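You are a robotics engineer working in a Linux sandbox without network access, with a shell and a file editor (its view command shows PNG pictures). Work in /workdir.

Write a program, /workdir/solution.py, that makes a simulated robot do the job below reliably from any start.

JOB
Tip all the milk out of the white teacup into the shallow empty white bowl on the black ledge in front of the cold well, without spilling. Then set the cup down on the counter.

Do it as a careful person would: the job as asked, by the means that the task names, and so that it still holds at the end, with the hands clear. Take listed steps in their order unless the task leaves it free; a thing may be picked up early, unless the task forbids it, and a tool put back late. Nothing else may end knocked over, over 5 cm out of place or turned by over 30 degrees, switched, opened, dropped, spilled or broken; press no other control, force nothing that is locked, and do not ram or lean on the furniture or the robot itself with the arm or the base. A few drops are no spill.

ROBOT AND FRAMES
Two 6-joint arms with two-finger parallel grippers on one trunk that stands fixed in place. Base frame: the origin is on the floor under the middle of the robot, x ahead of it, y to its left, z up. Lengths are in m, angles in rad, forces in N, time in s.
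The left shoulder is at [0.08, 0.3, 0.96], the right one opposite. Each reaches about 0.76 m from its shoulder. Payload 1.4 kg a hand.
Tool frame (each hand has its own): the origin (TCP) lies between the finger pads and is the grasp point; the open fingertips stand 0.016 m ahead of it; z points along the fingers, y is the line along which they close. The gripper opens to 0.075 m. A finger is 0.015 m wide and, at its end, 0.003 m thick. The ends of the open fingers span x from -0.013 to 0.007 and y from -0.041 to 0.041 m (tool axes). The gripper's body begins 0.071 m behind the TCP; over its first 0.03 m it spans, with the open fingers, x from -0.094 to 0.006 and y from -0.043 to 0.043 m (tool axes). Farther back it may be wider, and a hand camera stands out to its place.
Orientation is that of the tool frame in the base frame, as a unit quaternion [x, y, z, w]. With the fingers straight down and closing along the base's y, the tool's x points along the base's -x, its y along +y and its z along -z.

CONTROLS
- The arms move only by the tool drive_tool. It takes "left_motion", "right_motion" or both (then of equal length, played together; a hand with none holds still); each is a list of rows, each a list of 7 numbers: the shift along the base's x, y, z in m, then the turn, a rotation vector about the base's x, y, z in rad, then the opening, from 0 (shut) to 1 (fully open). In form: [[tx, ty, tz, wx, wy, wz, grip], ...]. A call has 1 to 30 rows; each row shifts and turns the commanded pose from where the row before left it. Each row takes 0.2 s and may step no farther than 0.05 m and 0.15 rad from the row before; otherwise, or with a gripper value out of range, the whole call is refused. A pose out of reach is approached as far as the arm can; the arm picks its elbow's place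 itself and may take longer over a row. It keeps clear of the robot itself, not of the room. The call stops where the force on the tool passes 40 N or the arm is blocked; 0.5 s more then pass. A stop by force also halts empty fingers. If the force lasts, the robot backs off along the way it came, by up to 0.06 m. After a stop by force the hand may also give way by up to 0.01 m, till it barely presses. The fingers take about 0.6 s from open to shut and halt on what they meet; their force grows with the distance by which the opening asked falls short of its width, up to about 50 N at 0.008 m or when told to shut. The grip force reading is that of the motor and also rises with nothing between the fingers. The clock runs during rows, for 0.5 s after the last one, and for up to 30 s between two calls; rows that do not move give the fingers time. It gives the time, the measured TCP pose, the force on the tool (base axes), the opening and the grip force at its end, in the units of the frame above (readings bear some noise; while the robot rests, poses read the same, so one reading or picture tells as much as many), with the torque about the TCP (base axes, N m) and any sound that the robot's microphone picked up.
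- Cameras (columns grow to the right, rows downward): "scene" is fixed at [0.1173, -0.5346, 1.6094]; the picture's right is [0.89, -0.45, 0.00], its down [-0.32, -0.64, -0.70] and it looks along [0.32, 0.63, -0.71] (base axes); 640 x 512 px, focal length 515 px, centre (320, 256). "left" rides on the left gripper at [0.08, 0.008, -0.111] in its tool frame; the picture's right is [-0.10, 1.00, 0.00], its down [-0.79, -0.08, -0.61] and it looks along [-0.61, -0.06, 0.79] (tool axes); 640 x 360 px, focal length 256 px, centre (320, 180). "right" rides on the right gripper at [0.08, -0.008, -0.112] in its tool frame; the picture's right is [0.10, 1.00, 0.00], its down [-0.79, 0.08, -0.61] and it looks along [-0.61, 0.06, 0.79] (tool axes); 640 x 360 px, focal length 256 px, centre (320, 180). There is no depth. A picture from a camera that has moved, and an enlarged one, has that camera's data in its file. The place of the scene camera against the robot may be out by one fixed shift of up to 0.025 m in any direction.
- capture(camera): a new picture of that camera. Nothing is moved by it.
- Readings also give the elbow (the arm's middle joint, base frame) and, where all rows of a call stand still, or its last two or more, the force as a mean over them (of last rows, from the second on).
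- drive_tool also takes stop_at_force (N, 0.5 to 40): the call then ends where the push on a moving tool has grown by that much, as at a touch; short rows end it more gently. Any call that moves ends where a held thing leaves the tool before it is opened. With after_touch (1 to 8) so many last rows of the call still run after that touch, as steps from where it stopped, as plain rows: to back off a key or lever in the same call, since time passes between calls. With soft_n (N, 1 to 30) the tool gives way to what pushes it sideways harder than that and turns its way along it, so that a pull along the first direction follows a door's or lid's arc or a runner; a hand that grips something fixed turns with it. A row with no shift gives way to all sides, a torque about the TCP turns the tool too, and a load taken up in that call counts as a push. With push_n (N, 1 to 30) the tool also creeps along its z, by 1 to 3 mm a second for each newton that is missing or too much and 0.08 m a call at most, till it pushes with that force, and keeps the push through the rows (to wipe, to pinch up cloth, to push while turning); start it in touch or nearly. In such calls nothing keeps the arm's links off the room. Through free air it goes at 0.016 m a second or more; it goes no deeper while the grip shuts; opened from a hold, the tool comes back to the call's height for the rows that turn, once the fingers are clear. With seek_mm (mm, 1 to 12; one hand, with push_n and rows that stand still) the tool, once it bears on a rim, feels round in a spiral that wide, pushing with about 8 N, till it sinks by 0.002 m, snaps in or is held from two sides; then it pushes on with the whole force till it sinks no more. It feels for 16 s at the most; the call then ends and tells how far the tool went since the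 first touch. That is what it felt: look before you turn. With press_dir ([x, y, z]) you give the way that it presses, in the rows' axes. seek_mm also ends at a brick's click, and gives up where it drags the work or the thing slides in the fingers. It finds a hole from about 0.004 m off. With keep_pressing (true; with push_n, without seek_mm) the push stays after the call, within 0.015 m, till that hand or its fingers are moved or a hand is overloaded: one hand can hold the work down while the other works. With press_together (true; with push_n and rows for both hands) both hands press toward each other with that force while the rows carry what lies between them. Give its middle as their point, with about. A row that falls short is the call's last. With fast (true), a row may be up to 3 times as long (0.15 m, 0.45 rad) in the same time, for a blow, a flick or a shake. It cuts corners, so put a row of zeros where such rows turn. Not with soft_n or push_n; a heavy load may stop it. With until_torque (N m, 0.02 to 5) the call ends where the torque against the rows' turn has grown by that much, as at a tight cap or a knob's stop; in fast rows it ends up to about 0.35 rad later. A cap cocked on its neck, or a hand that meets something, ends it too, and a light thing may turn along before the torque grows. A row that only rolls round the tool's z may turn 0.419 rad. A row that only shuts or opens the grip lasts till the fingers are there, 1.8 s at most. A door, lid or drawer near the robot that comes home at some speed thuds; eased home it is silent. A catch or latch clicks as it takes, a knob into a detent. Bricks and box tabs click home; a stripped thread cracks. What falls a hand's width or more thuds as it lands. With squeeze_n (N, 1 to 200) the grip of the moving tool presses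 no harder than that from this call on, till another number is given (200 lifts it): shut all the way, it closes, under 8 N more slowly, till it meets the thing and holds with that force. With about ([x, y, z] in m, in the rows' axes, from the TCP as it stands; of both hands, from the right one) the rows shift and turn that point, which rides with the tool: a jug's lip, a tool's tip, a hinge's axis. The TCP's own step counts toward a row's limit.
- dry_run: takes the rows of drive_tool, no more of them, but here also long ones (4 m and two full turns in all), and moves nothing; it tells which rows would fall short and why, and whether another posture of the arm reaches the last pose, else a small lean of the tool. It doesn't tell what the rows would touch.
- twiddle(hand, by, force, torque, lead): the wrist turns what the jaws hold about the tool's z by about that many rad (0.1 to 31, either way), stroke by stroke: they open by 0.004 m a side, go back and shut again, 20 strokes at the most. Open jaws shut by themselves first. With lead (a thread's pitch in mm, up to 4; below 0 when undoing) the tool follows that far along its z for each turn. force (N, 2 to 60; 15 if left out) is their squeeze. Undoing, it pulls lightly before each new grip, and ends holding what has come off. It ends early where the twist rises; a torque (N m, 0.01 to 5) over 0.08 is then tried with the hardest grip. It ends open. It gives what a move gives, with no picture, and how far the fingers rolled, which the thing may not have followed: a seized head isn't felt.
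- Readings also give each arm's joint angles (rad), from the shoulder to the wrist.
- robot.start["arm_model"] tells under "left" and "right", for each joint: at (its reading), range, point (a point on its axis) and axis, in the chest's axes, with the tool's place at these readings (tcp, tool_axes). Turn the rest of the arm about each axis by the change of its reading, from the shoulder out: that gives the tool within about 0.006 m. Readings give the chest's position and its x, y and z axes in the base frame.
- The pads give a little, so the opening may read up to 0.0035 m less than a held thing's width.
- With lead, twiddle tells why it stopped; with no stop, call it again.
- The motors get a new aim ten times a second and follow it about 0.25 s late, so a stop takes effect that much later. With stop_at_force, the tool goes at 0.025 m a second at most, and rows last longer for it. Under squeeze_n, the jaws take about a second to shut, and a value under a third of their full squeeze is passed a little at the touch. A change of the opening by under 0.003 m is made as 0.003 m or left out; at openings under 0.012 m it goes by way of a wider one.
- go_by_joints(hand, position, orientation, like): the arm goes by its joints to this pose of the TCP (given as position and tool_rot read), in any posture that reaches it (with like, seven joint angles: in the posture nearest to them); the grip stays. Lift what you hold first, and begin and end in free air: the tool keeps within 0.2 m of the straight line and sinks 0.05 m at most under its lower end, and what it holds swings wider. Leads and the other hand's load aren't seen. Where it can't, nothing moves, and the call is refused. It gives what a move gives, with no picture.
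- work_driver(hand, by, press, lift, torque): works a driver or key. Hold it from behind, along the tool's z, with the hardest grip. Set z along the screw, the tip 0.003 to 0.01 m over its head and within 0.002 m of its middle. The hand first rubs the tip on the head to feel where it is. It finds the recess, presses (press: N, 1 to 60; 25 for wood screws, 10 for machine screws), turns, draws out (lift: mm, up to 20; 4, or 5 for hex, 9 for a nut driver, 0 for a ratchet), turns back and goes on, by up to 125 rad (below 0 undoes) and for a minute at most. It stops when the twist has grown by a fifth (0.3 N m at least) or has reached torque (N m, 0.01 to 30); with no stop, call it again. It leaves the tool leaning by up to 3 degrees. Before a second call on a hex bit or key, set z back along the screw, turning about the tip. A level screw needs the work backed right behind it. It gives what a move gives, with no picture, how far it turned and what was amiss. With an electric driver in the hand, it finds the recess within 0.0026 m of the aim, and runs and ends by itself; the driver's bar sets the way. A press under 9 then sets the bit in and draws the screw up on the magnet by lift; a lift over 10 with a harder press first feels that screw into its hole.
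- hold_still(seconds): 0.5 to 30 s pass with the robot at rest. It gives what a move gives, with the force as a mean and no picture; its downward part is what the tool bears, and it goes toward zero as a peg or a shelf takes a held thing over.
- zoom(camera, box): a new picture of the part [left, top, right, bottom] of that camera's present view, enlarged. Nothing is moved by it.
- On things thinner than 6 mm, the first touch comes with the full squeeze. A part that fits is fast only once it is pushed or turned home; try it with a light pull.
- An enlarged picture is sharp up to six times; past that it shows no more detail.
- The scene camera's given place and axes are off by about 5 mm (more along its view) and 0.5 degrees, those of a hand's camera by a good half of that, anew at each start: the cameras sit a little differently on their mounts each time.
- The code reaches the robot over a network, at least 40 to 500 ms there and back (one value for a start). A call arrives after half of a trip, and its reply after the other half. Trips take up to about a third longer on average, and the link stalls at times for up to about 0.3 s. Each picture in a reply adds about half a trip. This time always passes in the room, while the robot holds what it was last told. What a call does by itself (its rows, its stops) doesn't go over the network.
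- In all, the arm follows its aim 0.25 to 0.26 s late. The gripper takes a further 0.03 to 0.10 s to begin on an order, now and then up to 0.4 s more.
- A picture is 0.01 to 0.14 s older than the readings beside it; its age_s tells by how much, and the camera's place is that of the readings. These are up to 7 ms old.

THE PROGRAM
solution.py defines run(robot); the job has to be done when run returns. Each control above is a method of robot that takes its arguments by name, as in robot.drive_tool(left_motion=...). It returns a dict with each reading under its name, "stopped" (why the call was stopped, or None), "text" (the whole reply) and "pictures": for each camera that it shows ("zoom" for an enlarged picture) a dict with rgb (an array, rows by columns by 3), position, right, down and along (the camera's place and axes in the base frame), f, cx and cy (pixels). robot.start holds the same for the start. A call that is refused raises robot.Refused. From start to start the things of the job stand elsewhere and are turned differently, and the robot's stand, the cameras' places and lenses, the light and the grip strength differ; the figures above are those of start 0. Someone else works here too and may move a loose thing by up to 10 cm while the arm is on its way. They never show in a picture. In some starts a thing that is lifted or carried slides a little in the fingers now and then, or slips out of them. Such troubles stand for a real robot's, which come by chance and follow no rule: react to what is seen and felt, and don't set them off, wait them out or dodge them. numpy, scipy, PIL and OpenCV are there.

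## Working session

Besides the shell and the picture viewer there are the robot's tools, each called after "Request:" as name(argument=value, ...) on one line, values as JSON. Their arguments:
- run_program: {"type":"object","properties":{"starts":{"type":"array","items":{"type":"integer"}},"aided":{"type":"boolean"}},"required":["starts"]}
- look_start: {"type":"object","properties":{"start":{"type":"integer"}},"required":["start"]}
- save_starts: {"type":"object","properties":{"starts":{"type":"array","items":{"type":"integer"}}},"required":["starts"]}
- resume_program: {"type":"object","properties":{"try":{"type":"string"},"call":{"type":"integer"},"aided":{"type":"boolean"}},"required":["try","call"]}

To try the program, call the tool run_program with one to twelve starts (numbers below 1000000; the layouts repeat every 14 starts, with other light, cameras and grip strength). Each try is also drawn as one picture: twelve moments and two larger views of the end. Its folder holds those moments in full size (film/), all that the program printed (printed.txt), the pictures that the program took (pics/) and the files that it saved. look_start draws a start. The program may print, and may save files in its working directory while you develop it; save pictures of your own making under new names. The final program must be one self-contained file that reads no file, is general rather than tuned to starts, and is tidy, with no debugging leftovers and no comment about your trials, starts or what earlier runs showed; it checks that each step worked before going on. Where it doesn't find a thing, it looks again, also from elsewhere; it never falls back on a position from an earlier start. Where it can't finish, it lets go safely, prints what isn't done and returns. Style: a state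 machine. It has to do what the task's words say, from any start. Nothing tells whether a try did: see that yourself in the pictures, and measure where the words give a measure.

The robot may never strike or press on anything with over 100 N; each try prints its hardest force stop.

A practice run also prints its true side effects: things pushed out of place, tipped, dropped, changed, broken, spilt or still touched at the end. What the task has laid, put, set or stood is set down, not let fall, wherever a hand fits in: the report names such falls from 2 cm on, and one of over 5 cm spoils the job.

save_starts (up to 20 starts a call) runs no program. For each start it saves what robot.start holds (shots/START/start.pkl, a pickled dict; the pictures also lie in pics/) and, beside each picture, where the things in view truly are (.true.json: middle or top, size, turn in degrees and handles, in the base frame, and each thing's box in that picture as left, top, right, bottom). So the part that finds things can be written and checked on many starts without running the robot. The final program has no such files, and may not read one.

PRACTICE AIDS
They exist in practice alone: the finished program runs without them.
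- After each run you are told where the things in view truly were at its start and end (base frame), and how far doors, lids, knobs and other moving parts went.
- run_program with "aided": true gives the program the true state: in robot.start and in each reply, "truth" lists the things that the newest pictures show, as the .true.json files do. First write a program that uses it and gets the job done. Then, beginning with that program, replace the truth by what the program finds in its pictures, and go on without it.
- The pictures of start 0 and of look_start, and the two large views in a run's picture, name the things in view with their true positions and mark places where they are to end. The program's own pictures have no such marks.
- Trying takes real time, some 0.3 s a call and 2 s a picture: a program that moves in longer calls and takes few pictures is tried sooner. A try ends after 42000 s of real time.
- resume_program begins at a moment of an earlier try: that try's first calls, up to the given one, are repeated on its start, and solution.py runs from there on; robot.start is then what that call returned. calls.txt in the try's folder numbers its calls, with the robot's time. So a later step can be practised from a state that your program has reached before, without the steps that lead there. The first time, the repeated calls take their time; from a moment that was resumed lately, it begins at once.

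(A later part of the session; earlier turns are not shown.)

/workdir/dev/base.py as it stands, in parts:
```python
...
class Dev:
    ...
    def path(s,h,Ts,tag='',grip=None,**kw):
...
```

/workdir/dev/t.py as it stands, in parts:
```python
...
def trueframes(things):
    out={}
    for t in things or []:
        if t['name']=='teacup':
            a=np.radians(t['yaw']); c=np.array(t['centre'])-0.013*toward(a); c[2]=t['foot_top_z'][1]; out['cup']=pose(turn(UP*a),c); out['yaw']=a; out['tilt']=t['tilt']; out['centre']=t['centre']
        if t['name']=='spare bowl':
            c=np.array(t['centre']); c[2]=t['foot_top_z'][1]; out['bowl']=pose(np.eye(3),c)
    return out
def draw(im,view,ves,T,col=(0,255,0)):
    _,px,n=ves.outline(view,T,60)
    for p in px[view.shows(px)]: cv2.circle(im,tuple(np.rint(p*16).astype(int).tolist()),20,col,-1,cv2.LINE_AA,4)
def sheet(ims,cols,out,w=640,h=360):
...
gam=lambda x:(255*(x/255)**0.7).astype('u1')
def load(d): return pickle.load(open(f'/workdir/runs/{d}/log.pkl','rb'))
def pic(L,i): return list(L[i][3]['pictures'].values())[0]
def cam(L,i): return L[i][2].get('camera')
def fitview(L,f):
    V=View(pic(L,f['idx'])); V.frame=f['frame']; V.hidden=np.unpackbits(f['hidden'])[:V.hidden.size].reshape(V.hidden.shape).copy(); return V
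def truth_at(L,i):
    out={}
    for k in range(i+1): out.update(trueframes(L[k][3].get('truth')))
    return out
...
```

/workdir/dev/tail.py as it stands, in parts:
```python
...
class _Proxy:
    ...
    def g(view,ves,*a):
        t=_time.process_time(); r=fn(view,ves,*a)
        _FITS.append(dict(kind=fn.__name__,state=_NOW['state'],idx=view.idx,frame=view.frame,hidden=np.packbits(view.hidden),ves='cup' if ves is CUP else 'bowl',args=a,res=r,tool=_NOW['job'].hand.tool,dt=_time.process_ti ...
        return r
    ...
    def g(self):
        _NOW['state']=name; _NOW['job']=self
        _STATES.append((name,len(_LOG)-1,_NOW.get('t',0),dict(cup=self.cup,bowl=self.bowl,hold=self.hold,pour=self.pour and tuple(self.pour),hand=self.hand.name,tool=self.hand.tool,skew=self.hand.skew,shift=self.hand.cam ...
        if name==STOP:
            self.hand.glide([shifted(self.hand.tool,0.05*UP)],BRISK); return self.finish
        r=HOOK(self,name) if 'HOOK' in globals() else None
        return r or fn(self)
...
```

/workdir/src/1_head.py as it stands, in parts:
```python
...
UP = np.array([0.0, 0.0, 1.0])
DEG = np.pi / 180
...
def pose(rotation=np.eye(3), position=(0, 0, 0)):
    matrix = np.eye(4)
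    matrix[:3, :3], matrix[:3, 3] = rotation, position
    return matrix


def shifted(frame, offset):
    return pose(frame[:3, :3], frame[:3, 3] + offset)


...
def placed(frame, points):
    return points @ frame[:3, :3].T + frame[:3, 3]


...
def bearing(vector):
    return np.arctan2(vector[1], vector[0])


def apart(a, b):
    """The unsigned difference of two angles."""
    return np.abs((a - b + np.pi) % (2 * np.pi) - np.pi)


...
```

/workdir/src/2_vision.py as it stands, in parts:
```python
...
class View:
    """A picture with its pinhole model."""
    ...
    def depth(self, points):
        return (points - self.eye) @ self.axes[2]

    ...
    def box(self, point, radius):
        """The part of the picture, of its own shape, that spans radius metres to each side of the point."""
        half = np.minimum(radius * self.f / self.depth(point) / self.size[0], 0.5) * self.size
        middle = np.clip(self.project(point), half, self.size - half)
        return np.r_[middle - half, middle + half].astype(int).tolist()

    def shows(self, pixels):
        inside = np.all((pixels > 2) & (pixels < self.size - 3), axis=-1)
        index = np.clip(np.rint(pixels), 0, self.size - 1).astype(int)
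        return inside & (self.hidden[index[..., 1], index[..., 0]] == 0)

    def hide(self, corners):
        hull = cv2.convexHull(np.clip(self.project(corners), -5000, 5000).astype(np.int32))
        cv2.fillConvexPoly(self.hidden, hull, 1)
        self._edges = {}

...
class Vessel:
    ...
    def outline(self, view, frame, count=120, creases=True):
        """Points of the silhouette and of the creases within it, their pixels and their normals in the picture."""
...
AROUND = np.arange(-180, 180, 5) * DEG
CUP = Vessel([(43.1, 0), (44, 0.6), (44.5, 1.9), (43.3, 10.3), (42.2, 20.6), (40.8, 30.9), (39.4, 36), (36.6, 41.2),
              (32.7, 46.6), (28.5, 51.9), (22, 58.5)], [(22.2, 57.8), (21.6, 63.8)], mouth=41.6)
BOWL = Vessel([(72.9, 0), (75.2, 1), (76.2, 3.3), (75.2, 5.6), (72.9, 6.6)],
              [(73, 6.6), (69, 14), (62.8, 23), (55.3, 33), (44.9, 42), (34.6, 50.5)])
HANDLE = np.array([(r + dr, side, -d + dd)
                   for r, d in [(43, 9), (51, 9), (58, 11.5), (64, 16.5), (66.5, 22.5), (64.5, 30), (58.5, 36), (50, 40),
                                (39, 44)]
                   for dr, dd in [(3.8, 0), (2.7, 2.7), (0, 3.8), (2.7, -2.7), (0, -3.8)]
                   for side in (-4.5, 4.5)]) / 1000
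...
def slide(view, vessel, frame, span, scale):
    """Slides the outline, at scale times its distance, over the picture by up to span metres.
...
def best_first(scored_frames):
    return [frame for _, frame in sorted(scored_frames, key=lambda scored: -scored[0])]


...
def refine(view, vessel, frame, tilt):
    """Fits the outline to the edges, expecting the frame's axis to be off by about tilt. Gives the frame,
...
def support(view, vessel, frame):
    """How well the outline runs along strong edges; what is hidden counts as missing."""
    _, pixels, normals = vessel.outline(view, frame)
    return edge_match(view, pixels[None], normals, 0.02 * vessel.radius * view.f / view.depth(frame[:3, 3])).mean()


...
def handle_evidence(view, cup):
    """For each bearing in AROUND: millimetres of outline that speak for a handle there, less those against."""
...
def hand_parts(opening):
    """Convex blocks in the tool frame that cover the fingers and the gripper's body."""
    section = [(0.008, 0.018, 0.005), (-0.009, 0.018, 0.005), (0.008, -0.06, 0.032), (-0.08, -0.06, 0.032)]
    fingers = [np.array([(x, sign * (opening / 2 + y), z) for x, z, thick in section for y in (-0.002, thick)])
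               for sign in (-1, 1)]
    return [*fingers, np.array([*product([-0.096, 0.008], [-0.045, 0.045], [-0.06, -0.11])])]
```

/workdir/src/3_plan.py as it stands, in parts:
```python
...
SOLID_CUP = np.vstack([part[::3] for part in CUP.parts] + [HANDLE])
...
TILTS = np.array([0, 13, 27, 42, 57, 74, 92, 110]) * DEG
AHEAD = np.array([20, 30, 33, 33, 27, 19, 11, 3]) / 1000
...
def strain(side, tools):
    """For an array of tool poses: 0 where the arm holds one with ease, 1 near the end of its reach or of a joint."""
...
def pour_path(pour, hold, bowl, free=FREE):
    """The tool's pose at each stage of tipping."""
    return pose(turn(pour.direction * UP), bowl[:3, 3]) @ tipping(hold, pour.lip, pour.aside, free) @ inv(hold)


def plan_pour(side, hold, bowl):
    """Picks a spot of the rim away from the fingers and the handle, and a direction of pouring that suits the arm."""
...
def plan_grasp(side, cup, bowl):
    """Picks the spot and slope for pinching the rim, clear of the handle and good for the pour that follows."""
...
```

View /tmp/s.png

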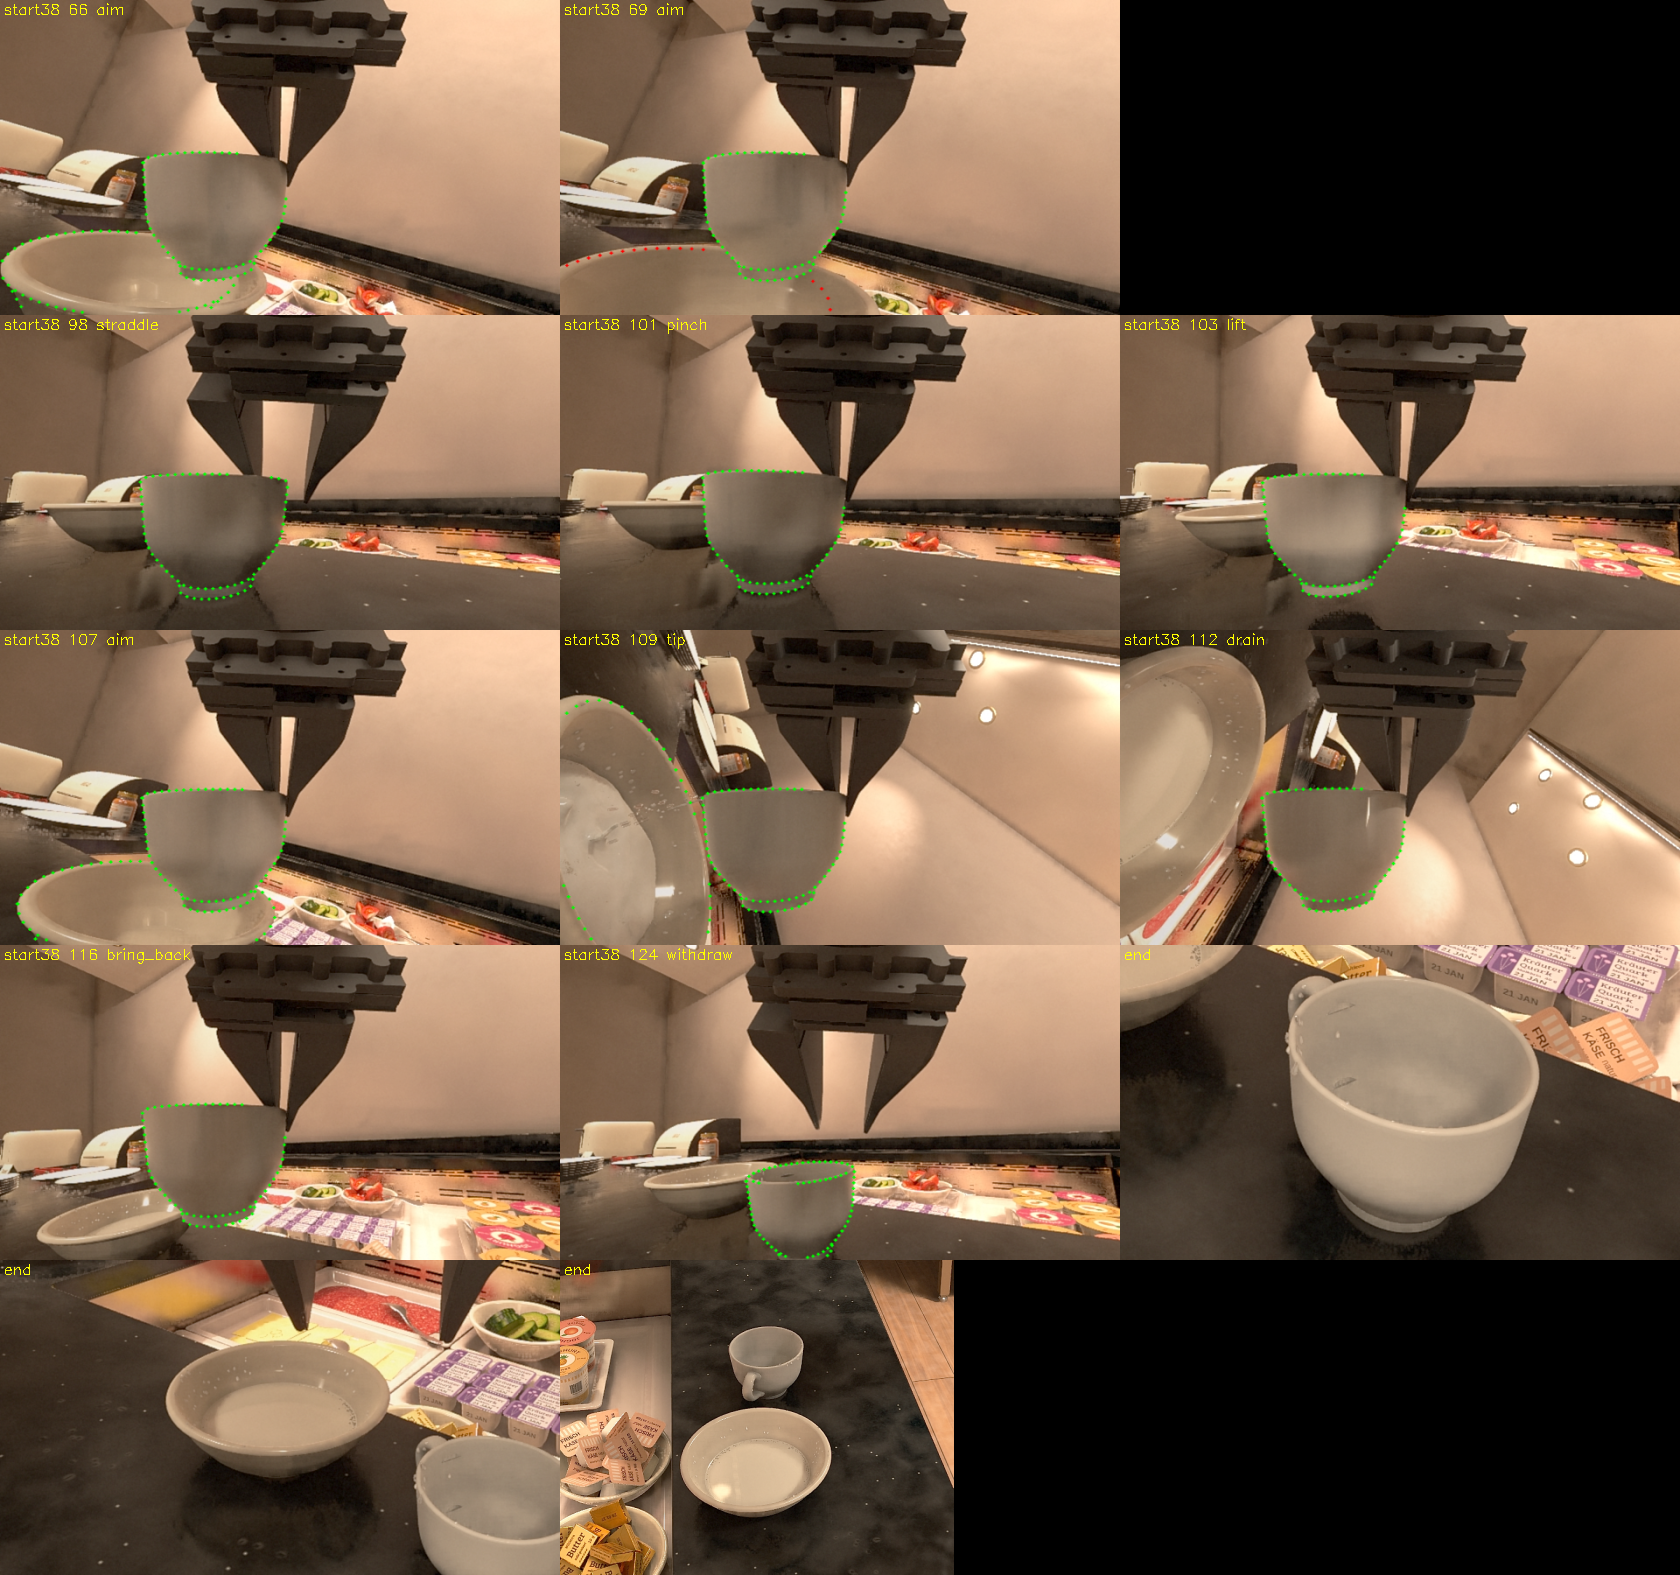

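```bash
cd /workdir && cat dev/refit.py; cat > dev/cands.py <<'EOF'
from t import *
for d in sys.argv[1:]:
    L,F,S=load(os.path.basename(d)); h=S[-1][3]['hand']
    for f in F:
        if f['ves']=='bowl' and f['state'] in('aim','tip') and cam(L,f['idx'])==h:
            V=fitview(L,f); g,span,tilt=f['args'][:3]; tr=truth_at(L,f['idx']).get('bowl',g[0])
            scales = 1 + span / V.depth(g[0][:3, 3]) * np.linspace(-1, 1, 7)
            st=best_first(slide(V,BOWL,g[0],span,s) for s in scales)
            print(d,f['idx'],f['state'],'guess',(g[0][:3,3]-tr[:3,3])*1e3)
            for s in [g[0]]+st:
                T,a,v=refine(V,BOWL,s,tilt); T2,a2,v2=refine(V,BOWL,T,tilt)
                print('   ',(s[:3,3]-tr[:3,3])*1e3,'->',(T[:3,3]-tr[:3,3])*1e3,T[:2,2]/DEG,'a%.2f v%.2f s%.2f'%(a,v,support(V,BOWL,T)/max(v,.01)),'->',(T2[:3,3]-tr[:3,3])*1e3,T2[:2,2]/DEG,'a%.2f v%.2f s%.2f'%(a2,v2,support(V,BOWL,T2)/max(v2,.01)))
EOF
python3 dev/cands.py 010_start32 010_start38
```

```text
from t import *
ims=[]; thr=float(sys.argv[1]); n=0
for d in sys.argv[2:]:
    d=os.path.basename(d); L,F,S=load(d)
    for f in F:
        if f['kind']!='track' or f['ves']!='cup': continue
        V=fitview(L,f); tf=truth_at(L,f['idx']); g,span,tilt=f["args"][:3]; t0=time.time()
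        T=track(V,CUP,g,span,max(tilt,0.03),HANDLE_ROOM); dt=time.time()-t0; n+=1
        if T is None: print(d[4:],f['idx'],'NONE'); T=g[0]; ag=0
        else: _,ag,vis=refine(V,CUP,T,0.005)
        if ag<thr:
            print(d[4:],f['idx'],f['state'][:5],np.rint((T[:3,3]-tf['cup'][:3,3])*1e3),T[:2,2]/DEG,'a%.2f v%.2f %.2fs'%(ag,vis,dt))
            im=gam(V.rgb); draw(im,V,CUP,T,(0,255,0) if ag else (255,0,0)); x=60 if cam(L,f['idx'])=='right' else 220; ims.append((im[::-1,::-1][150:,x:x+360],f"{d[4:]} {f['idx']}"))
print(n,'fits')
if ims: sheet(ims[:12],4,'/tmp/s.png',432,252)
010_start32 33 aim guess [-8.1  7.   0.6]
    [-8.1  7.   0.6] -> [-0.1  3.4  6. ] [-0.1  0.2] a0.89 v0.23 s0.83 -> [-0.1  3.5  6. ] [-0.1  0.4] a0.89 v0.23 s0.83
    [-0.9  3.3  6.1] -> [-0.1  3.4  6. ] [-0.1  0.2] a0.89 v0.23 s0.83 -> [-0.1  3.5  6. ] [-0.1  0.4] a0.89 v0.23 s0.84
    [ 0.3 13.9  3.7] -> [-0.1  3.4  6. ] [-0.1  0.2] a0.89 v0.23 s0.83 -> [-0.1  3.5  6. ] [-0.1  0.4] a0.89 v0.23 s0.83
    [  8.5 -12.7  15.2] -> [  9.  -30.1  21. ] [0.1 0.1] a0.67 v0.23 s0.67 -> [  9.2 -30.8  21.2] [0.2 0.2] a0.65 v0.24 s0.65
    [-1.  25.9 -1.7] -> [-5.6 22.6 -2.5] [-0.4  0. ] a0.59 v0.23 s0.58 -> [-5.8 23.  -2. ] [-1.   0.2] a0.68 v0.24 s0.59
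    [  8.7 -24.   18.2] -> [  9.1 -30.6  21.1] [0.1 0.1] a0.70 v0.23 s0.67 -> [  9.2 -30.8  21.2] [0.2 0.1] a0.67 v0.23 s0.66
    [ 2.8 35.2 -3.4] -> [-1.3 28.8 -1.5] [-0.3  0.3] a0.60 v0.25 s0.49 -> [-5.6 23.3 -1.9] [-0.9  0.5] a0.68 v0.24 s0.58
    [-16.4 -23.1  16.3] -> [-10.5 -11.7  15.1] [0.1 0.1] a0.57 v0.23 s0.46 -> [-10.3 -11.9  15.1] [0.2 0.1] a0.59 v0.22 s0.47
010_start32 35 tip guess [-0.1  3.4  6. ]
    [-0.1  3.4  6. ] -> [-3.1  4.5 10.7] [0.4 0.3] a1.00 v0.38 s0.98 -> [-3.1  4.4 10.8] [0.6 0.5] a1.00 v0.39 s0.96
    [ -4.2  35.8 -15.3] -> [ -3.5  28.1 -10.2] [-0.3 -0.3] a0.66 v0.81 s0.55 -> [ -3.9  28.6 -11.1] [-0.7 -0.8] a0.68 v0.81 s0.57
    [-1.9 25.1 -6. ] -> [ -3.8  28.5 -11.1] [-0.3 -0.4] a0.68 v0.81 s0.56 -> [ -3.9  28.7 -11.2] [-0.7 -0.9] a0.69 v0.81 s0.57
    [-2.4  6.1 10.5] -> [-3.1  4.5 10.7] [0.4 0.3] a1.00 v0.38 s0.99 -> [-3.1  4.4 10.8] [0.6 0.5] a1.00 v0.39 s0.95
    [ 3.  13.2  4.8] -> [ 3.1 12.2  6.5] [-0.1  0.6] a0.86 v0.63 s0.59 -> [ 2.8 11.9  7.1] [-0.   0.9] a0.86 v0.63 s0.59
    [-4.8 -3.9 12.6] -> [-3.1  4.5 10.7] [0.4 0.3] a1.00 v0.38 s0.99 -> [-3.1  4.4 10.8] [0.6 0.5] a1.00 v0.39 s0.96
    [  0.7 -14.3  29.9] -> [ -1.4 -21.8  39.4] [-0.   0.2] a0.65 v0.26 s0.76 -> [ -1.4 -21.8  39.5] [-0.   0.3] a0.65 v0.26 s0.74
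    [ -1.1 -23.3  36.6] -> [ -1.4 -22.1  39.5] [0.  0.2] a0.61 v0.26 s0.72 -> [ -1.4 -21.8  39.5] [0.  0.3] a0.68 v0.26 s0.75
010_start38 32 aim guess [ 7.9 -4.8 -3.6]
    [ 7.9 -4.8 -3.6] -> [ 6.  -0.9  8.7] [0.8 0.7] a0.82 v0.29 s0.49 -> [ 6.1 -3.6 10.3] [1.3 1.4] a0.78 v0.31 s0.52
    [18.6 46.2 -4.7] -> [ 33.8  75.1 -16.9] [-0.8  0. ] a0.35 v0.61 s0.36 -> [ 34.8  75.8 -16.8] [-0.9  0.1] a0.41 v0.62 s0.35
    [14.6 26.2  4.3] -> [ 6.5  2.5 13. ] [-1.1 -1.1] a0.65 v0.34 s0.33 -> [ 6.5 -0.9 13.5] [-1.5 -1.6] a0.62 v0.31 s0.41
    [10.8  7.1 10. ] -> [ 5.  -2.2 14.5] [-1. -1.] a0.60 v0.33 s0.38 -> [ 4.7 -5.6 15.5] [-1.6 -1. ] a0.64 v0.32 s0.45
    [  5.9 -10.5  17.9] -> [ 3.4 -6.5 16.1] [-0.9 -0.6] a0.61 v0.33 s0.42 -> [ 3.8 -6.9 16.4] [-1.7 -0.5] a0.64 v0.32 s0.42
    [-12.  -47.7  23.8] -> [-10.4 -47.7  28.2] [-0.6  0.3] a0.70 v0.25 s0.51 -> [-11.2 -50.   28.6] [-0.8  0.2] a0.60 v0.26 s0.56
    [ -3.4 -12.1  12.4] -> [ 0.7 -7.5 10.4] [0.  0.6] a0.82 v0.23 s0.65 -> [ 0.1 -9.4 11.6] [0. 1.] a0.78 v0.23 s0.70
    [ -6.  -36.5  24.1] -> [ -9.  -41.7  27.9] [-0.1  1. ] a0.72 v0.28 s0.44 -> [ -9.1 -40.3  28.7] [-0.6  2. ] a0.75 v0.29 s0.45
010_start38 66 aim guess [ 5.1 -2.5 -4.2]
    [ 5.1 -2.5 -4.2] -> [4.9 0.8 2.4] [-0.2  1.3] a0.93 v0.38 s0.81 -> [4.7 0.7 2.5] [-0.3  1.5] a0.97 v0.38 s0.81
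    [ 15.   48.8 -10.8] -> [15.9 33.4 -8.6] [-1.6 -0.5] a0.78 v0.47 s0.69 -> [13.4 25.9 -5.8] [-1.5 -0. ] a0.81 v0.44 s0.71
    [12.1 30.7 -8. ] -> [12.8 24.3 -5.5] [-1.2  0. ] a0.83 v0.44 s0.72 -> [13.1 25.2 -5.6] [-1.5  0.1] a0.80 v0.44 s0.69
    [ 8.1 11.7  0.9] -> [4.9 0.8 2.4] [-0.2  1.3] a0.93 v0.38 s0.81 -> [4.7 0.7 2.5] [-0.3  1.5] a0.97 v0.38 s0.81
    [-3.8  4.6 16.7] -> [-9.3 -9.2 20.1] [-0.9 -2.9] a0.68 v0.53 s0.37 -> [-10.3 -12.6  21.6] [-1.1 -2.8] a0.73 v0.53 s0.39
    [ -7.9 -14.7  26.9] -> [ -7.5 -17.2  26.4] [0.3 0.4] a0.42 v0.64 s0.15 -> [ -7.3 -17.1  26.4] [0.4 0.4] a0.42 v0.64 s0.14
    [ -3.9 -37.9  12.3] -> [ -5.  -29.9  10.8] [1.  1.5] a0.69 v0.31 s0.60 -> [ -5.  -27.9  11.1] [1.4 2.6] a0.87 v0.33 s0.65
    [-10.9 -48.7  16.4] -> [-10.6 -45.2  18.7] [-0.7  2.5] a0.42 v0.30 s0.60 -> [ -9.6 -39.7  18.5] [-0.5  5.2] a0.89 v0.34 s0.71
010_start38 69 aim guess [15.9 33.4 -8.6]
    [15.9 33.4 -8.6] -> [ 2.5 -0.9  3.9] [-0.1  0.5] a1.00 v0.18 s0.83 -> [ 1.5 -2.4  4.2] [-0.1  0.5] a0.97 v0.19 s0.80
    [12.6 11.   0.3] -> [ 2.1 -1.8  4. ] [-0.1  0.4] a0.97 v0.18 s0.87 -> [ 1.6 -2.   4.1] [-0.2  0.5] a1.00 v0.18 s0.84
    [ 33.   73.6 -14.8] -> [ 36.9  76.  -18.2] [-0.4 -0. ] a0.60 v0.29 s0.53 -> [ 35.5  75.3 -17.9] [-1.1 -0.1] a0.65 v0.27 s0.59
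    [ 24.8  66.7 -14.9] -> [ 36.3  75.6 -18.1] [-0.5  0. ] a0.64 v0.28 s0.55 -> [ 37.2  76.4 -17.7] [-1.   0.1] a0.58 v0.30 s0.55
    [3.6 5.3 0.9] -> [ 1.7 -2.1  4.1] [-0.2  0.3] a1.00 v0.18 s0.84 -> [ 1.3 -2.5  4.2] [-0.2  0.4] a0.97 v0.18 s0.83
    [22.  44.3 -8.1] -> [ 2.9 -0.5  3.9] [-0.1  0.5] a1.00 v0.18 s0.87 -> [ 2.2 -1.   4. ] [-0.2  0.6] a1.00 v0.19 s0.80
    [20.6 18.7 -0.6] -> [ 2.2 -1.5  4. ] [-0.1  0.4] a0.97 v0.18 s0.84 -> [ 1.9 -1.4  4. ] [-0.2  0.5] a1.00 v0.18 s0.83
    [ -1.2 -13.7   9.3] -> [-10.5 -27.6  10.6] [0.1 0.1] a0.77 v0.16 s0.64 -> [-11.9 -29.8  11.1] [0.3 0.1] a0.72 v0.15 s0.62
010_start38 107 aim guess [ 1.2  2.8 -3.8]
    [ 1.2  2.8 -3.8] -> [3.2 2.6 4.1] [-0.6  0.2] a0.93 v0.32 s0.77 -> [3.2 2.5 4.2] [-0.8  0.2] a0.91 v0.32 s0.78
    [ 13.8  47.8 -12.3] -> [11.  25.3 -5.7] [-0.4 -0.7] a0.64 v0.35 s0.65 -> [ 8.1 16.3 -1.3] [-1.  -0.9] a0.84 v0.33 s0.66
    [ 6.7 11.8  2.4] -> [3.2 2.6 4.1] [-0.6  0.2] a0.93 v0.32 s0.78 -> [3.2 2.5 4.2] [-0.8  0.2] a0.93 v0.32 s0.78
    [ 9.5 30.8 -3.6] -> [ 6.4 12.1  0.8] [-1.2 -0.3] a0.83 v0.34 s0.69 -> [3.2 2.6 4.3] [-0.9  0.1] a0.91 v0.33 s0.74
    [ 1.6 -3.4 10.2] -> [ 0.2 -5.8  7.4] [-0.5  0.7] a0.84 v0.31 s0.69 -> [ 0.2 -5.7  7.6] [-0.7  0.9] a0.85 v0.31 s0.70
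    [ -1.5 -20.6  13.2] -> [ -4.8 -20.2  12.8] [-0.1  1.5] a0.81 v0.30 s0.64 -> [ -5.  -20.2  13.1] [-0.1  1.9] a0.89 v0.30 s0.66
    [ -7.8 -32.1  17.4] -> [ -7.7 -28.2  16.2] [-0.3  2.1] a0.86 v0.28 s0.56 -> [ -7.3 -26.8  15.1] [0.4 2.1] a0.78 v0.29 s0.61
    [-18.2 -32.3  12.4] -> [  0.1 -20.2  14.5] [-0.3 -1. ] a0.64 v0.31 s0.43 -> [  0.7 -18.5  14.1] [-0.3 -1.2] a0.69 v0.34 s0.43
010_start38 109 tip guess [3.2 2.6 4.1]
    [3.2 2.6 4.1] -> [ 2.5 -7.1  5.3] [-0.1 -0.1] a0.94 v0.20 s0.82 -> [ 2.3 -8.2  5.4] [ 0.  -0.2] a0.94 v0.20 s0.80
    [ 7.  14.4  2.2] -> [8.3 9.  2.6] [-0.5  0.9] a0.91 v0.30 s0.64 -> [7.2 9.4 2.6] [-0.8  1.2] a0.86 v0.31 s0.62
    [  9.3  48.2 -12.9] -> [ 13.8  44.4 -11.4] [-1.1 -1.2] a0.35 v0.58 s0.30 -> [ 14.   46.3 -11.5] [-2.2 -1.8] a0.44 v0.58 s0.35
    [5.9 1.6 1.5] -> [ 2.5 -7.1  5.2] [-0.1 -0.1] a0.94 v0.20 s0.82 -> [ 2.3 -8.2  5.4] [ 0.  -0.2] a0.94 v0.20 s0.80
    [12.1 25.6 -0.7] -> [12.1 21.5  0.5] [-1.1  1.8] a0.48 v0.53 s0.30 -> [11.9 25.   0.4] [-1.6  2.7] a0.39 v0.63 s0.27
    [  1.6 -12.5   8.7] -> [ 2.1 -8.9  5.6] [ 0.1 -0.2] a0.92 v0.20 s0.81 -> [ 2.  -9.5  5.7] [ 0.2 -0.3] a0.92 v0.20 s0.80
    [  5.5 -34.9  18.7] -> [ -9.9 -64.7  26.2] [-0.9  1.3] a0.00 v0.06 s0.83 -> [ -9.9 -64.7  26.2] [-0.9  1.3] a0.00 v0.06 s0.83
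    [ -2.3 -42.8  19.5] -> [ -8.4 -59.2  24.1] [-0.6  1.1] a0.00 v0.07 s0.89 -> [ -8.4 -59.2  24.1] [-0.6  1.1] a0.00 v0.07 s0.89
```

```bash
cd /workdir && cat dev/t_plan2.py | head -40; ls shots | head -30; cat > dev/t_vis.py <<'EOF'
from t import *
import t as M
opts=[(13,30,15),(13,30,60),(13,30,90),(13,0,60),(13,0,90),(0,0,70),(0,-30,70),(0,-30,100),(0,0,110),(8,-20,90)]
print(opts)
for s in range(14):
    st=pickle.load(open(f'/workdir/shots/{s}/start.pkl','rb'))
    tf=trueframes(json.load(open(glob.glob(f'/workdir/shots/{s}/pics/*scene.true.json')[0]))['things'] if isinstance(json.load(open(glob.glob(f'/workdir/shots/{s}/pics/*scene.true.json')[0])),dict) else json.load(open(glob.glob(f'/workdir/shots/{s}/pics/*scene.true.json')[0])))
    rd=pose(Rotation.from_quat(st['right_tool_rot']).as_matrix(),st['right_position']); V=View(st['pictures']['right']); camT=inv(rd)@V.frame
    g=plan_grasp(-1,tf['cup'],tf['bowl']); p=plan_pour(-1,g.hold,tf['bowl']); out=[]
    for tl,ah,asd in opts:
        T0,A0=TILTS.copy(),AHEAD.copy(); TILTS[1]=tl*DEG; AHEAD[1]=ah/1e3; a=p.aside.copy(); a[1]+=(asd-15)/1e3
        tool=pour_path(p._replace(aside=a),g.hold,tf['bowl'])[1]; TILTS[:]=T0; AHEAD[:]=A0
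        cup=tool@g.hold; tool=shifted(tool,UP*max(0,tf['bowl'][2,3]+0.014-placed(cup,SOLID_CUP)[:,2].min()))
        V.frame=tool@camT; V.hidden[:]=0
        for part in (*CUP.parts,HANDLE): V.hide(placed(tool@g.hold,part+0.1*(part-part.mean(0))))
        _,px,_=BOWL.outline(V,tf['bowl']); out.append('%.2f/%.1f'%(V.shows(px).mean(),strain(-1,tool)))
    T=tf['cup']@inv(g.hold)
    print(s,'head %4.0f pitch %3.0f dir %4.0f'%(bearing(T[:3,2])/DEG,np.arccos(-T[2,2])/DEG,p.direction/DEG),*out)
EOF
cd dev && python3 t_vis.py
```

```text
from t import *
rng=np.random.default_rng(0); bad=0;n=0
for s in range(14):
  tf=trueframes(json.load(open(f'shots/{s}/pics/000_scene.true.json'))['things'])
  for k in range(14):
    c,b=tf['cup'].copy(),tf['bowl'].copy(); d=rng.uniform(0.04,0.1)*toward(rng.uniform(0,7))
    if k%2: c=shifted(c,d)
    else: b=shifted(b,d)
    if distance(c,b)<0.135 or abs(d[0])>0.06: continue
    co=[plan_grasp(sd,c,b).cost for sd in(-1,1)]; n+=1
    if min(co)>UNFIT: bad+=1; print(s,'cup' if k%2 else 'bowl',np.rint(d*1e3),np.rint(co))
print(bad,n)
0
1
10
11
12
13
14
15
16
17
18
19
2
3
4
5
6
7
8
9
[(13, 30, 15), (13, 30, 60), (13, 30, 90), (13, 0, 60), (13, 0, 90), (0, 0, 70), (0, -30, 70), (0, -30, 100), (0, 0, 110), (8, -20, 90)]
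0 head   25 pitch  56 dir  140 0.23/0.2 0.38/0.0 0.58/0.0 0.59/0.0 0.55/0.0 0.57/0.0 0.44/0.0 0.47/0.0 0.50/0.0 0.49/0.0
1 head    8 pitch  62 dir  145 0.18/0.3 0.27/0.0 0.55/0.0 0.38/0.0 0.53/0.0 0.36/0.0 0.29/0.1 0.48/0.0 0.40/0.0 0.52/0.0
2 head   -3 pitch  62 dir  130 0.17/0.0 0.25/0.0 0.53/0.0 0.49/0.0 0.47/0.0 0.50/0.0 0.42/0.0 0.34/0.0 0.42/0.0 0.37/0.0
3 head   -9 pitch  62 dir  140 0.17/0.3 0.27/0.0 0.54/0.0 0.36/0.0 0.52/0.0 0.35/0.0 0.28/0.2 0.46/0.0 0.39/0.0 0.49/0.0
4 head   13 pitch  56 dir  130 0.18/0.1 0.33/0.0 0.54/0.0 0.54/0.0 0.41/0.0 0.55/0.0 0.44/0.0 0.40/0.0 0.49/0.0 0.37/0.0
5 head    2 pitch  62 dir  130 0.17/0.3 0.24/0.0 0.52/0.0 0.45/0.0 0.45/0.0 0.51/0.0 0.42/0.0 0.33/0.0 0.43/0.0 0.35/0.0
6 head    7 pitch  56 dir  120 0.20/0.2 0.33/0.0 0.55/0.0 0.55/0.0 0.40/0.0 0.55/0.0 0.44/0.0 0.40/0.0 0.49/0.0 0.36/0.0
7 head  -14 pitch  62 dir  140 0.18/0.5 0.27/0.0 0.55/0.0 0.37/0.0 0.53/0.0 0.35/0.0 0.29/0.0 0.47/0.0 0.40/0.0 0.52/0.0
8 head   16 pitch  62 dir  140 0.18/0.1 0.28/0.0 0.55/0.0 0.38/0.0 0.53/0.0 0.37/0.0 0.29/0.0 0.48/0.0 0.40/0.0 0.51/0.0
9 head    3 pitch  56 dir  140 0.18/0.0 0.34/0.0 0.57/0.0 0.54/0.0 0.40/0.0 0.56/0.0 0.44/0.0 0.40/0.0 0.49/0.0 0.38/0.0
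10 head   41 pitch  62 dir  135 0.17/0.8 0.34/0.1 0.56/0.0 0.25/0.2 0.56/0.0 0.32/0.3 0.23/0.5 0.40/0.0 0.47/0.0 0.44/0.0
11 head  -50 pitch  56 dir  130 0.24/0.0 0.37/0.0 0.54/0.0 0.63/0.0 0.41/0.0 0.60/0.0 0.51/0.0 0.47/0.0 0.48/0.0 0.47/0.0
12 head   29 pitch  56 dir  135 0.21/0.0 0.36/0.0 0.62/0.0 0.49/0.0 0.54/0.0 0.45/0.0 0.36/0.0 0.49/0.0 0.49/0.0 0.55/0.0
13 head   15 pitch  62 dir  135 0.15/0.6 0.25/0.0 0.55/0.0 0.18/0.0 0.48/0.0 0.26/0.0 0.20/0.1 0.30/0.0 0.46/0.0 0.32/0.0
```

```bash
cd /workdir/dev && cat > mask.py <<'EOF'
from t import *
d=sys.argv[1]; L,F,S=load(d); ims=[]
for f in F:
    if f['ves']=='cup' and f['kind']=='track' and f['state'] in('straddle','pinch','lift','aim','drain','bring_back'):
        V=View(pic(L,f['idx'])); V.frame=f['frame']; V0=fitview(L,f); im=gam(V.rgb); im[V0.hidden>0,2]=160
        if f['res'] is not None: draw(im,V0,CUP,f['res'])
        print(f['idx'],len(f['args']),bearing(f['args'][0][0][:3,0])/DEG,truth_at(L,f['idx'])['yaw']/DEG)
        ims.append((im[::-1,::-1][120:,60:420],str(f['idx'])))
sheet(ims[:6],3,'/tmp/s.png',540,360)
EOF
python3 mask.py 010_start32
```

```text
24 4 -15.01879184843973 179.0
27 4 -14.893804477144341 177.0
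29 4 -14.924455732699371 176.0
33 4 41.50330626618161 -131.0
38 4 61.2632354454091 -119.99999999999999
42 4 -13.980925571436966 177.0
```

View /tmp/s.png

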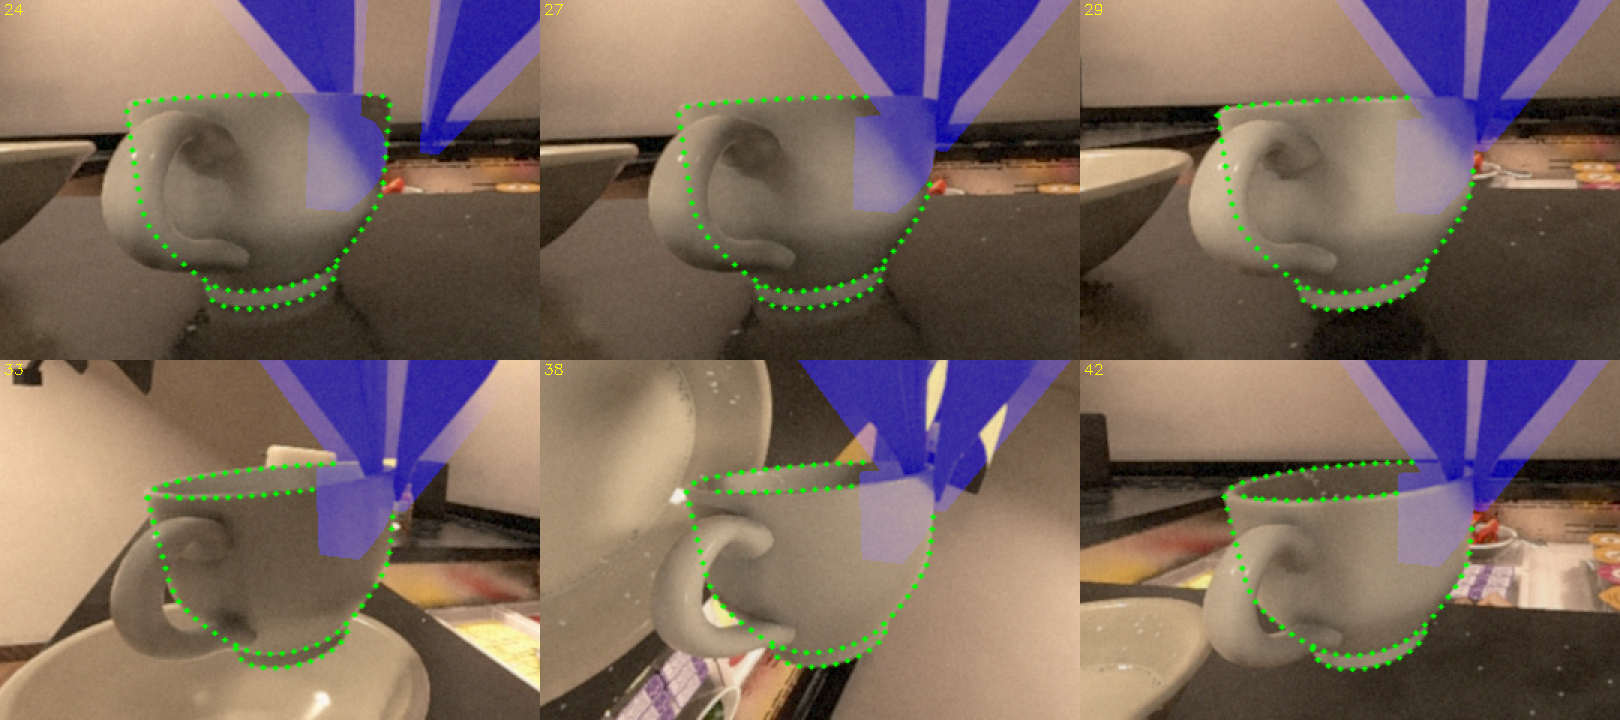

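```bash
cd /workdir/dev && cat > handle.py <<'EOF'
from t import *
ims=[]
for d in sys.argv[1:]:
    d=os.path.basename(d); L,F,S=load(d)
    for f in F:
        if f['ves']=='cup' and f['kind']=='search' and f['res'] is not None:
            i=f['idx']; yaw=truth_at(L,i)['yaw']
            if f['state']=='inspect':
                if L[i+1][1]!='zoom': continue
                V=View(pic(L,i+1)); V.frame=f['frame']
                for part in hand_parts(0.03): V.hide(placed(f['tool'],part))
            else: V=fitview(L,f)
            e=handle_evidence(V,f['res']); k=apart(AROUND,yaw).argmin()
            print(d[4:],i,f['state'][:4],'true %4.0f'%(yaw/DEG),'best %4.0f'%(AROUND[e.argmax()]/DEG),'max %.1f true %.1f'%(e.max(),e[apart(AROUND,yaw)<0.2].max()),'rival %.1f'%e[apart(AROUND,yaw)>0.6].max())
            if len(sys.argv)==2: print(np.rint(e).astype(int))
            im=gam(V.rgb); draw(im,V,CUP,f['res'])
            if f['state']=='inspect': ims.append((im[::-1,::-1],d))
            else: b=V.box(f['res'][:3,3],0.12); ims.append((cv2.resize(gam(V.rgb)[b[1]:b[3],b[0]:b[2]],None,fx=3,fy=3),d))
sheet(ims[:12],2 if len(ims)<5 else 4,'/tmp/s.png',*((640,360) if len(ims)<5 else (420,236)))
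EOF
python3 handle.py ../runs/008* ../runs/009* ../runs/010*; python3 handle.py 010_start32
```

```text
start20 1 surv true  173 best  175 max 34.0 true 34.0 rival -8.9
start21 1 surv true  -37 best  -35 max 33.4 true 33.4 rival -9.0
start22 1 surv true    3 best    0 max 2.8 true 2.8 rival -4.3
start22 13 insp true    3 best  -10 max 3.4 true 0.0 rival 0.7
start23 1 surv true  149 best  150 max 30.9 true 30.9 rival -10.7
start23 13 insp true  149 best   25 max 1.8 true -2.7 rival 1.8
start24 1 surv true   78 best   75 max 26.4 true 26.4 rival -9.2
start24 13 insp true   78 best   75 max 20.9 true 20.9 rival 2.2
start25 1 surv true  -84 best  -80 max 4.7 true 4.7 rival -6.6
start25 13 insp true  -84 best  -80 max 37.8 true 37.8 rival 2.7
start26 1 surv true   85 best   85 max 3.0 true 3.0 rival -4.3
start26 13 insp true   85 best   80 max 30.4 true 30.4 rival 4.0
start27 1 surv true    2 best    5 max 11.8 true 11.8 rival -12.1
start27 13 insp true    2 best    5 max 3.1 true 3.1 rival -0.5
start28 1 surv true   11 best   10 max 22.5 true 22.5 rival -7.9
start28 13 insp true   11 best   10 max 3.7 true 3.7 rival 0.0
start29 1 surv true  -15 best  -15 max 27.3 true 27.3 rival -2.1
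start29 13 insp true  -15 best  -15 max 6.9 true 6.9 rival 3.0
start30 1 surv true  164 best  165 max 20.2 true 20.2 rival -1.7
start30 13 insp true  164 best  165 max 5.2 true 5.2 rival 2.7
start31 1 surv true  168 best  170 max 23.8 true 23.8 rival -10.0
start31 13 insp true  168 best   70 max 4.4 true -47.8 rival 4.4
start31 24 insp true  168 best  -30 max 2.5 true 0.0 rival 2.5
start32 1 surv true  179 best -180 max 13.3 true 13.3 rival 2.3
start32 13 insp true  179 best  -15 max 2.7 true -6.2 rival 2.7
start38 1 surv true   78 best  -90 max 3.6 true -3.8 rival 3.6
start38 13 insp true   78 best   75 max 21.0 true 21.0 rival 1.2
start38 48 insp true   71 best   70 max 14.0 true 14.0 rival 3.1
start38 88 insp true   70 best   70 max 13.0 true 13.0 rival 0.5
start32 1 surv true  179 best -180 max 13.3 true 13.3 rival 2.3
[ 13  -2 -15 -23 -29 -35 -35 -34 -32 -31 -29 -27 -25 -24 -22 -18 -16 -11 -11  -9  -5  -2  -1   2   2   1   1   0  -1  -5  -9 -11 -11 -13 -16 -19 -24 -26 -29 -30 -31 -31 -33 -34 -35 -35 -36 -33 -27 -26 -30 -21 -18 -19
 -19 -17 -15 -14 -11 -11 -14 -13 -15 -15 -17 -19 -21 -23 -26 -26 -12  -6]
start32 13 insp true  179 best  -15 max 2.7 true -6.2 rival 2.7
[ -6 -22 -18 -19 -20 -21 -23 -25 -27 -30 -33 -35 -38 -38 -39 -40 -41 -40 -41 -40 -38 -35 -34 -32 -31 -29 -26 -24 -21 -15  -7  -4   1   3   0  -2  -2  -1   0   0   0   0   2   2   1  -3  -6  -7  -9 -10 -15 -20 -22 -25
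 -27 -28 -30 -31 -33 -34 -36 -36 -36 -37 -37 -36 -35 -31 -32 -26 -23 -18]
```

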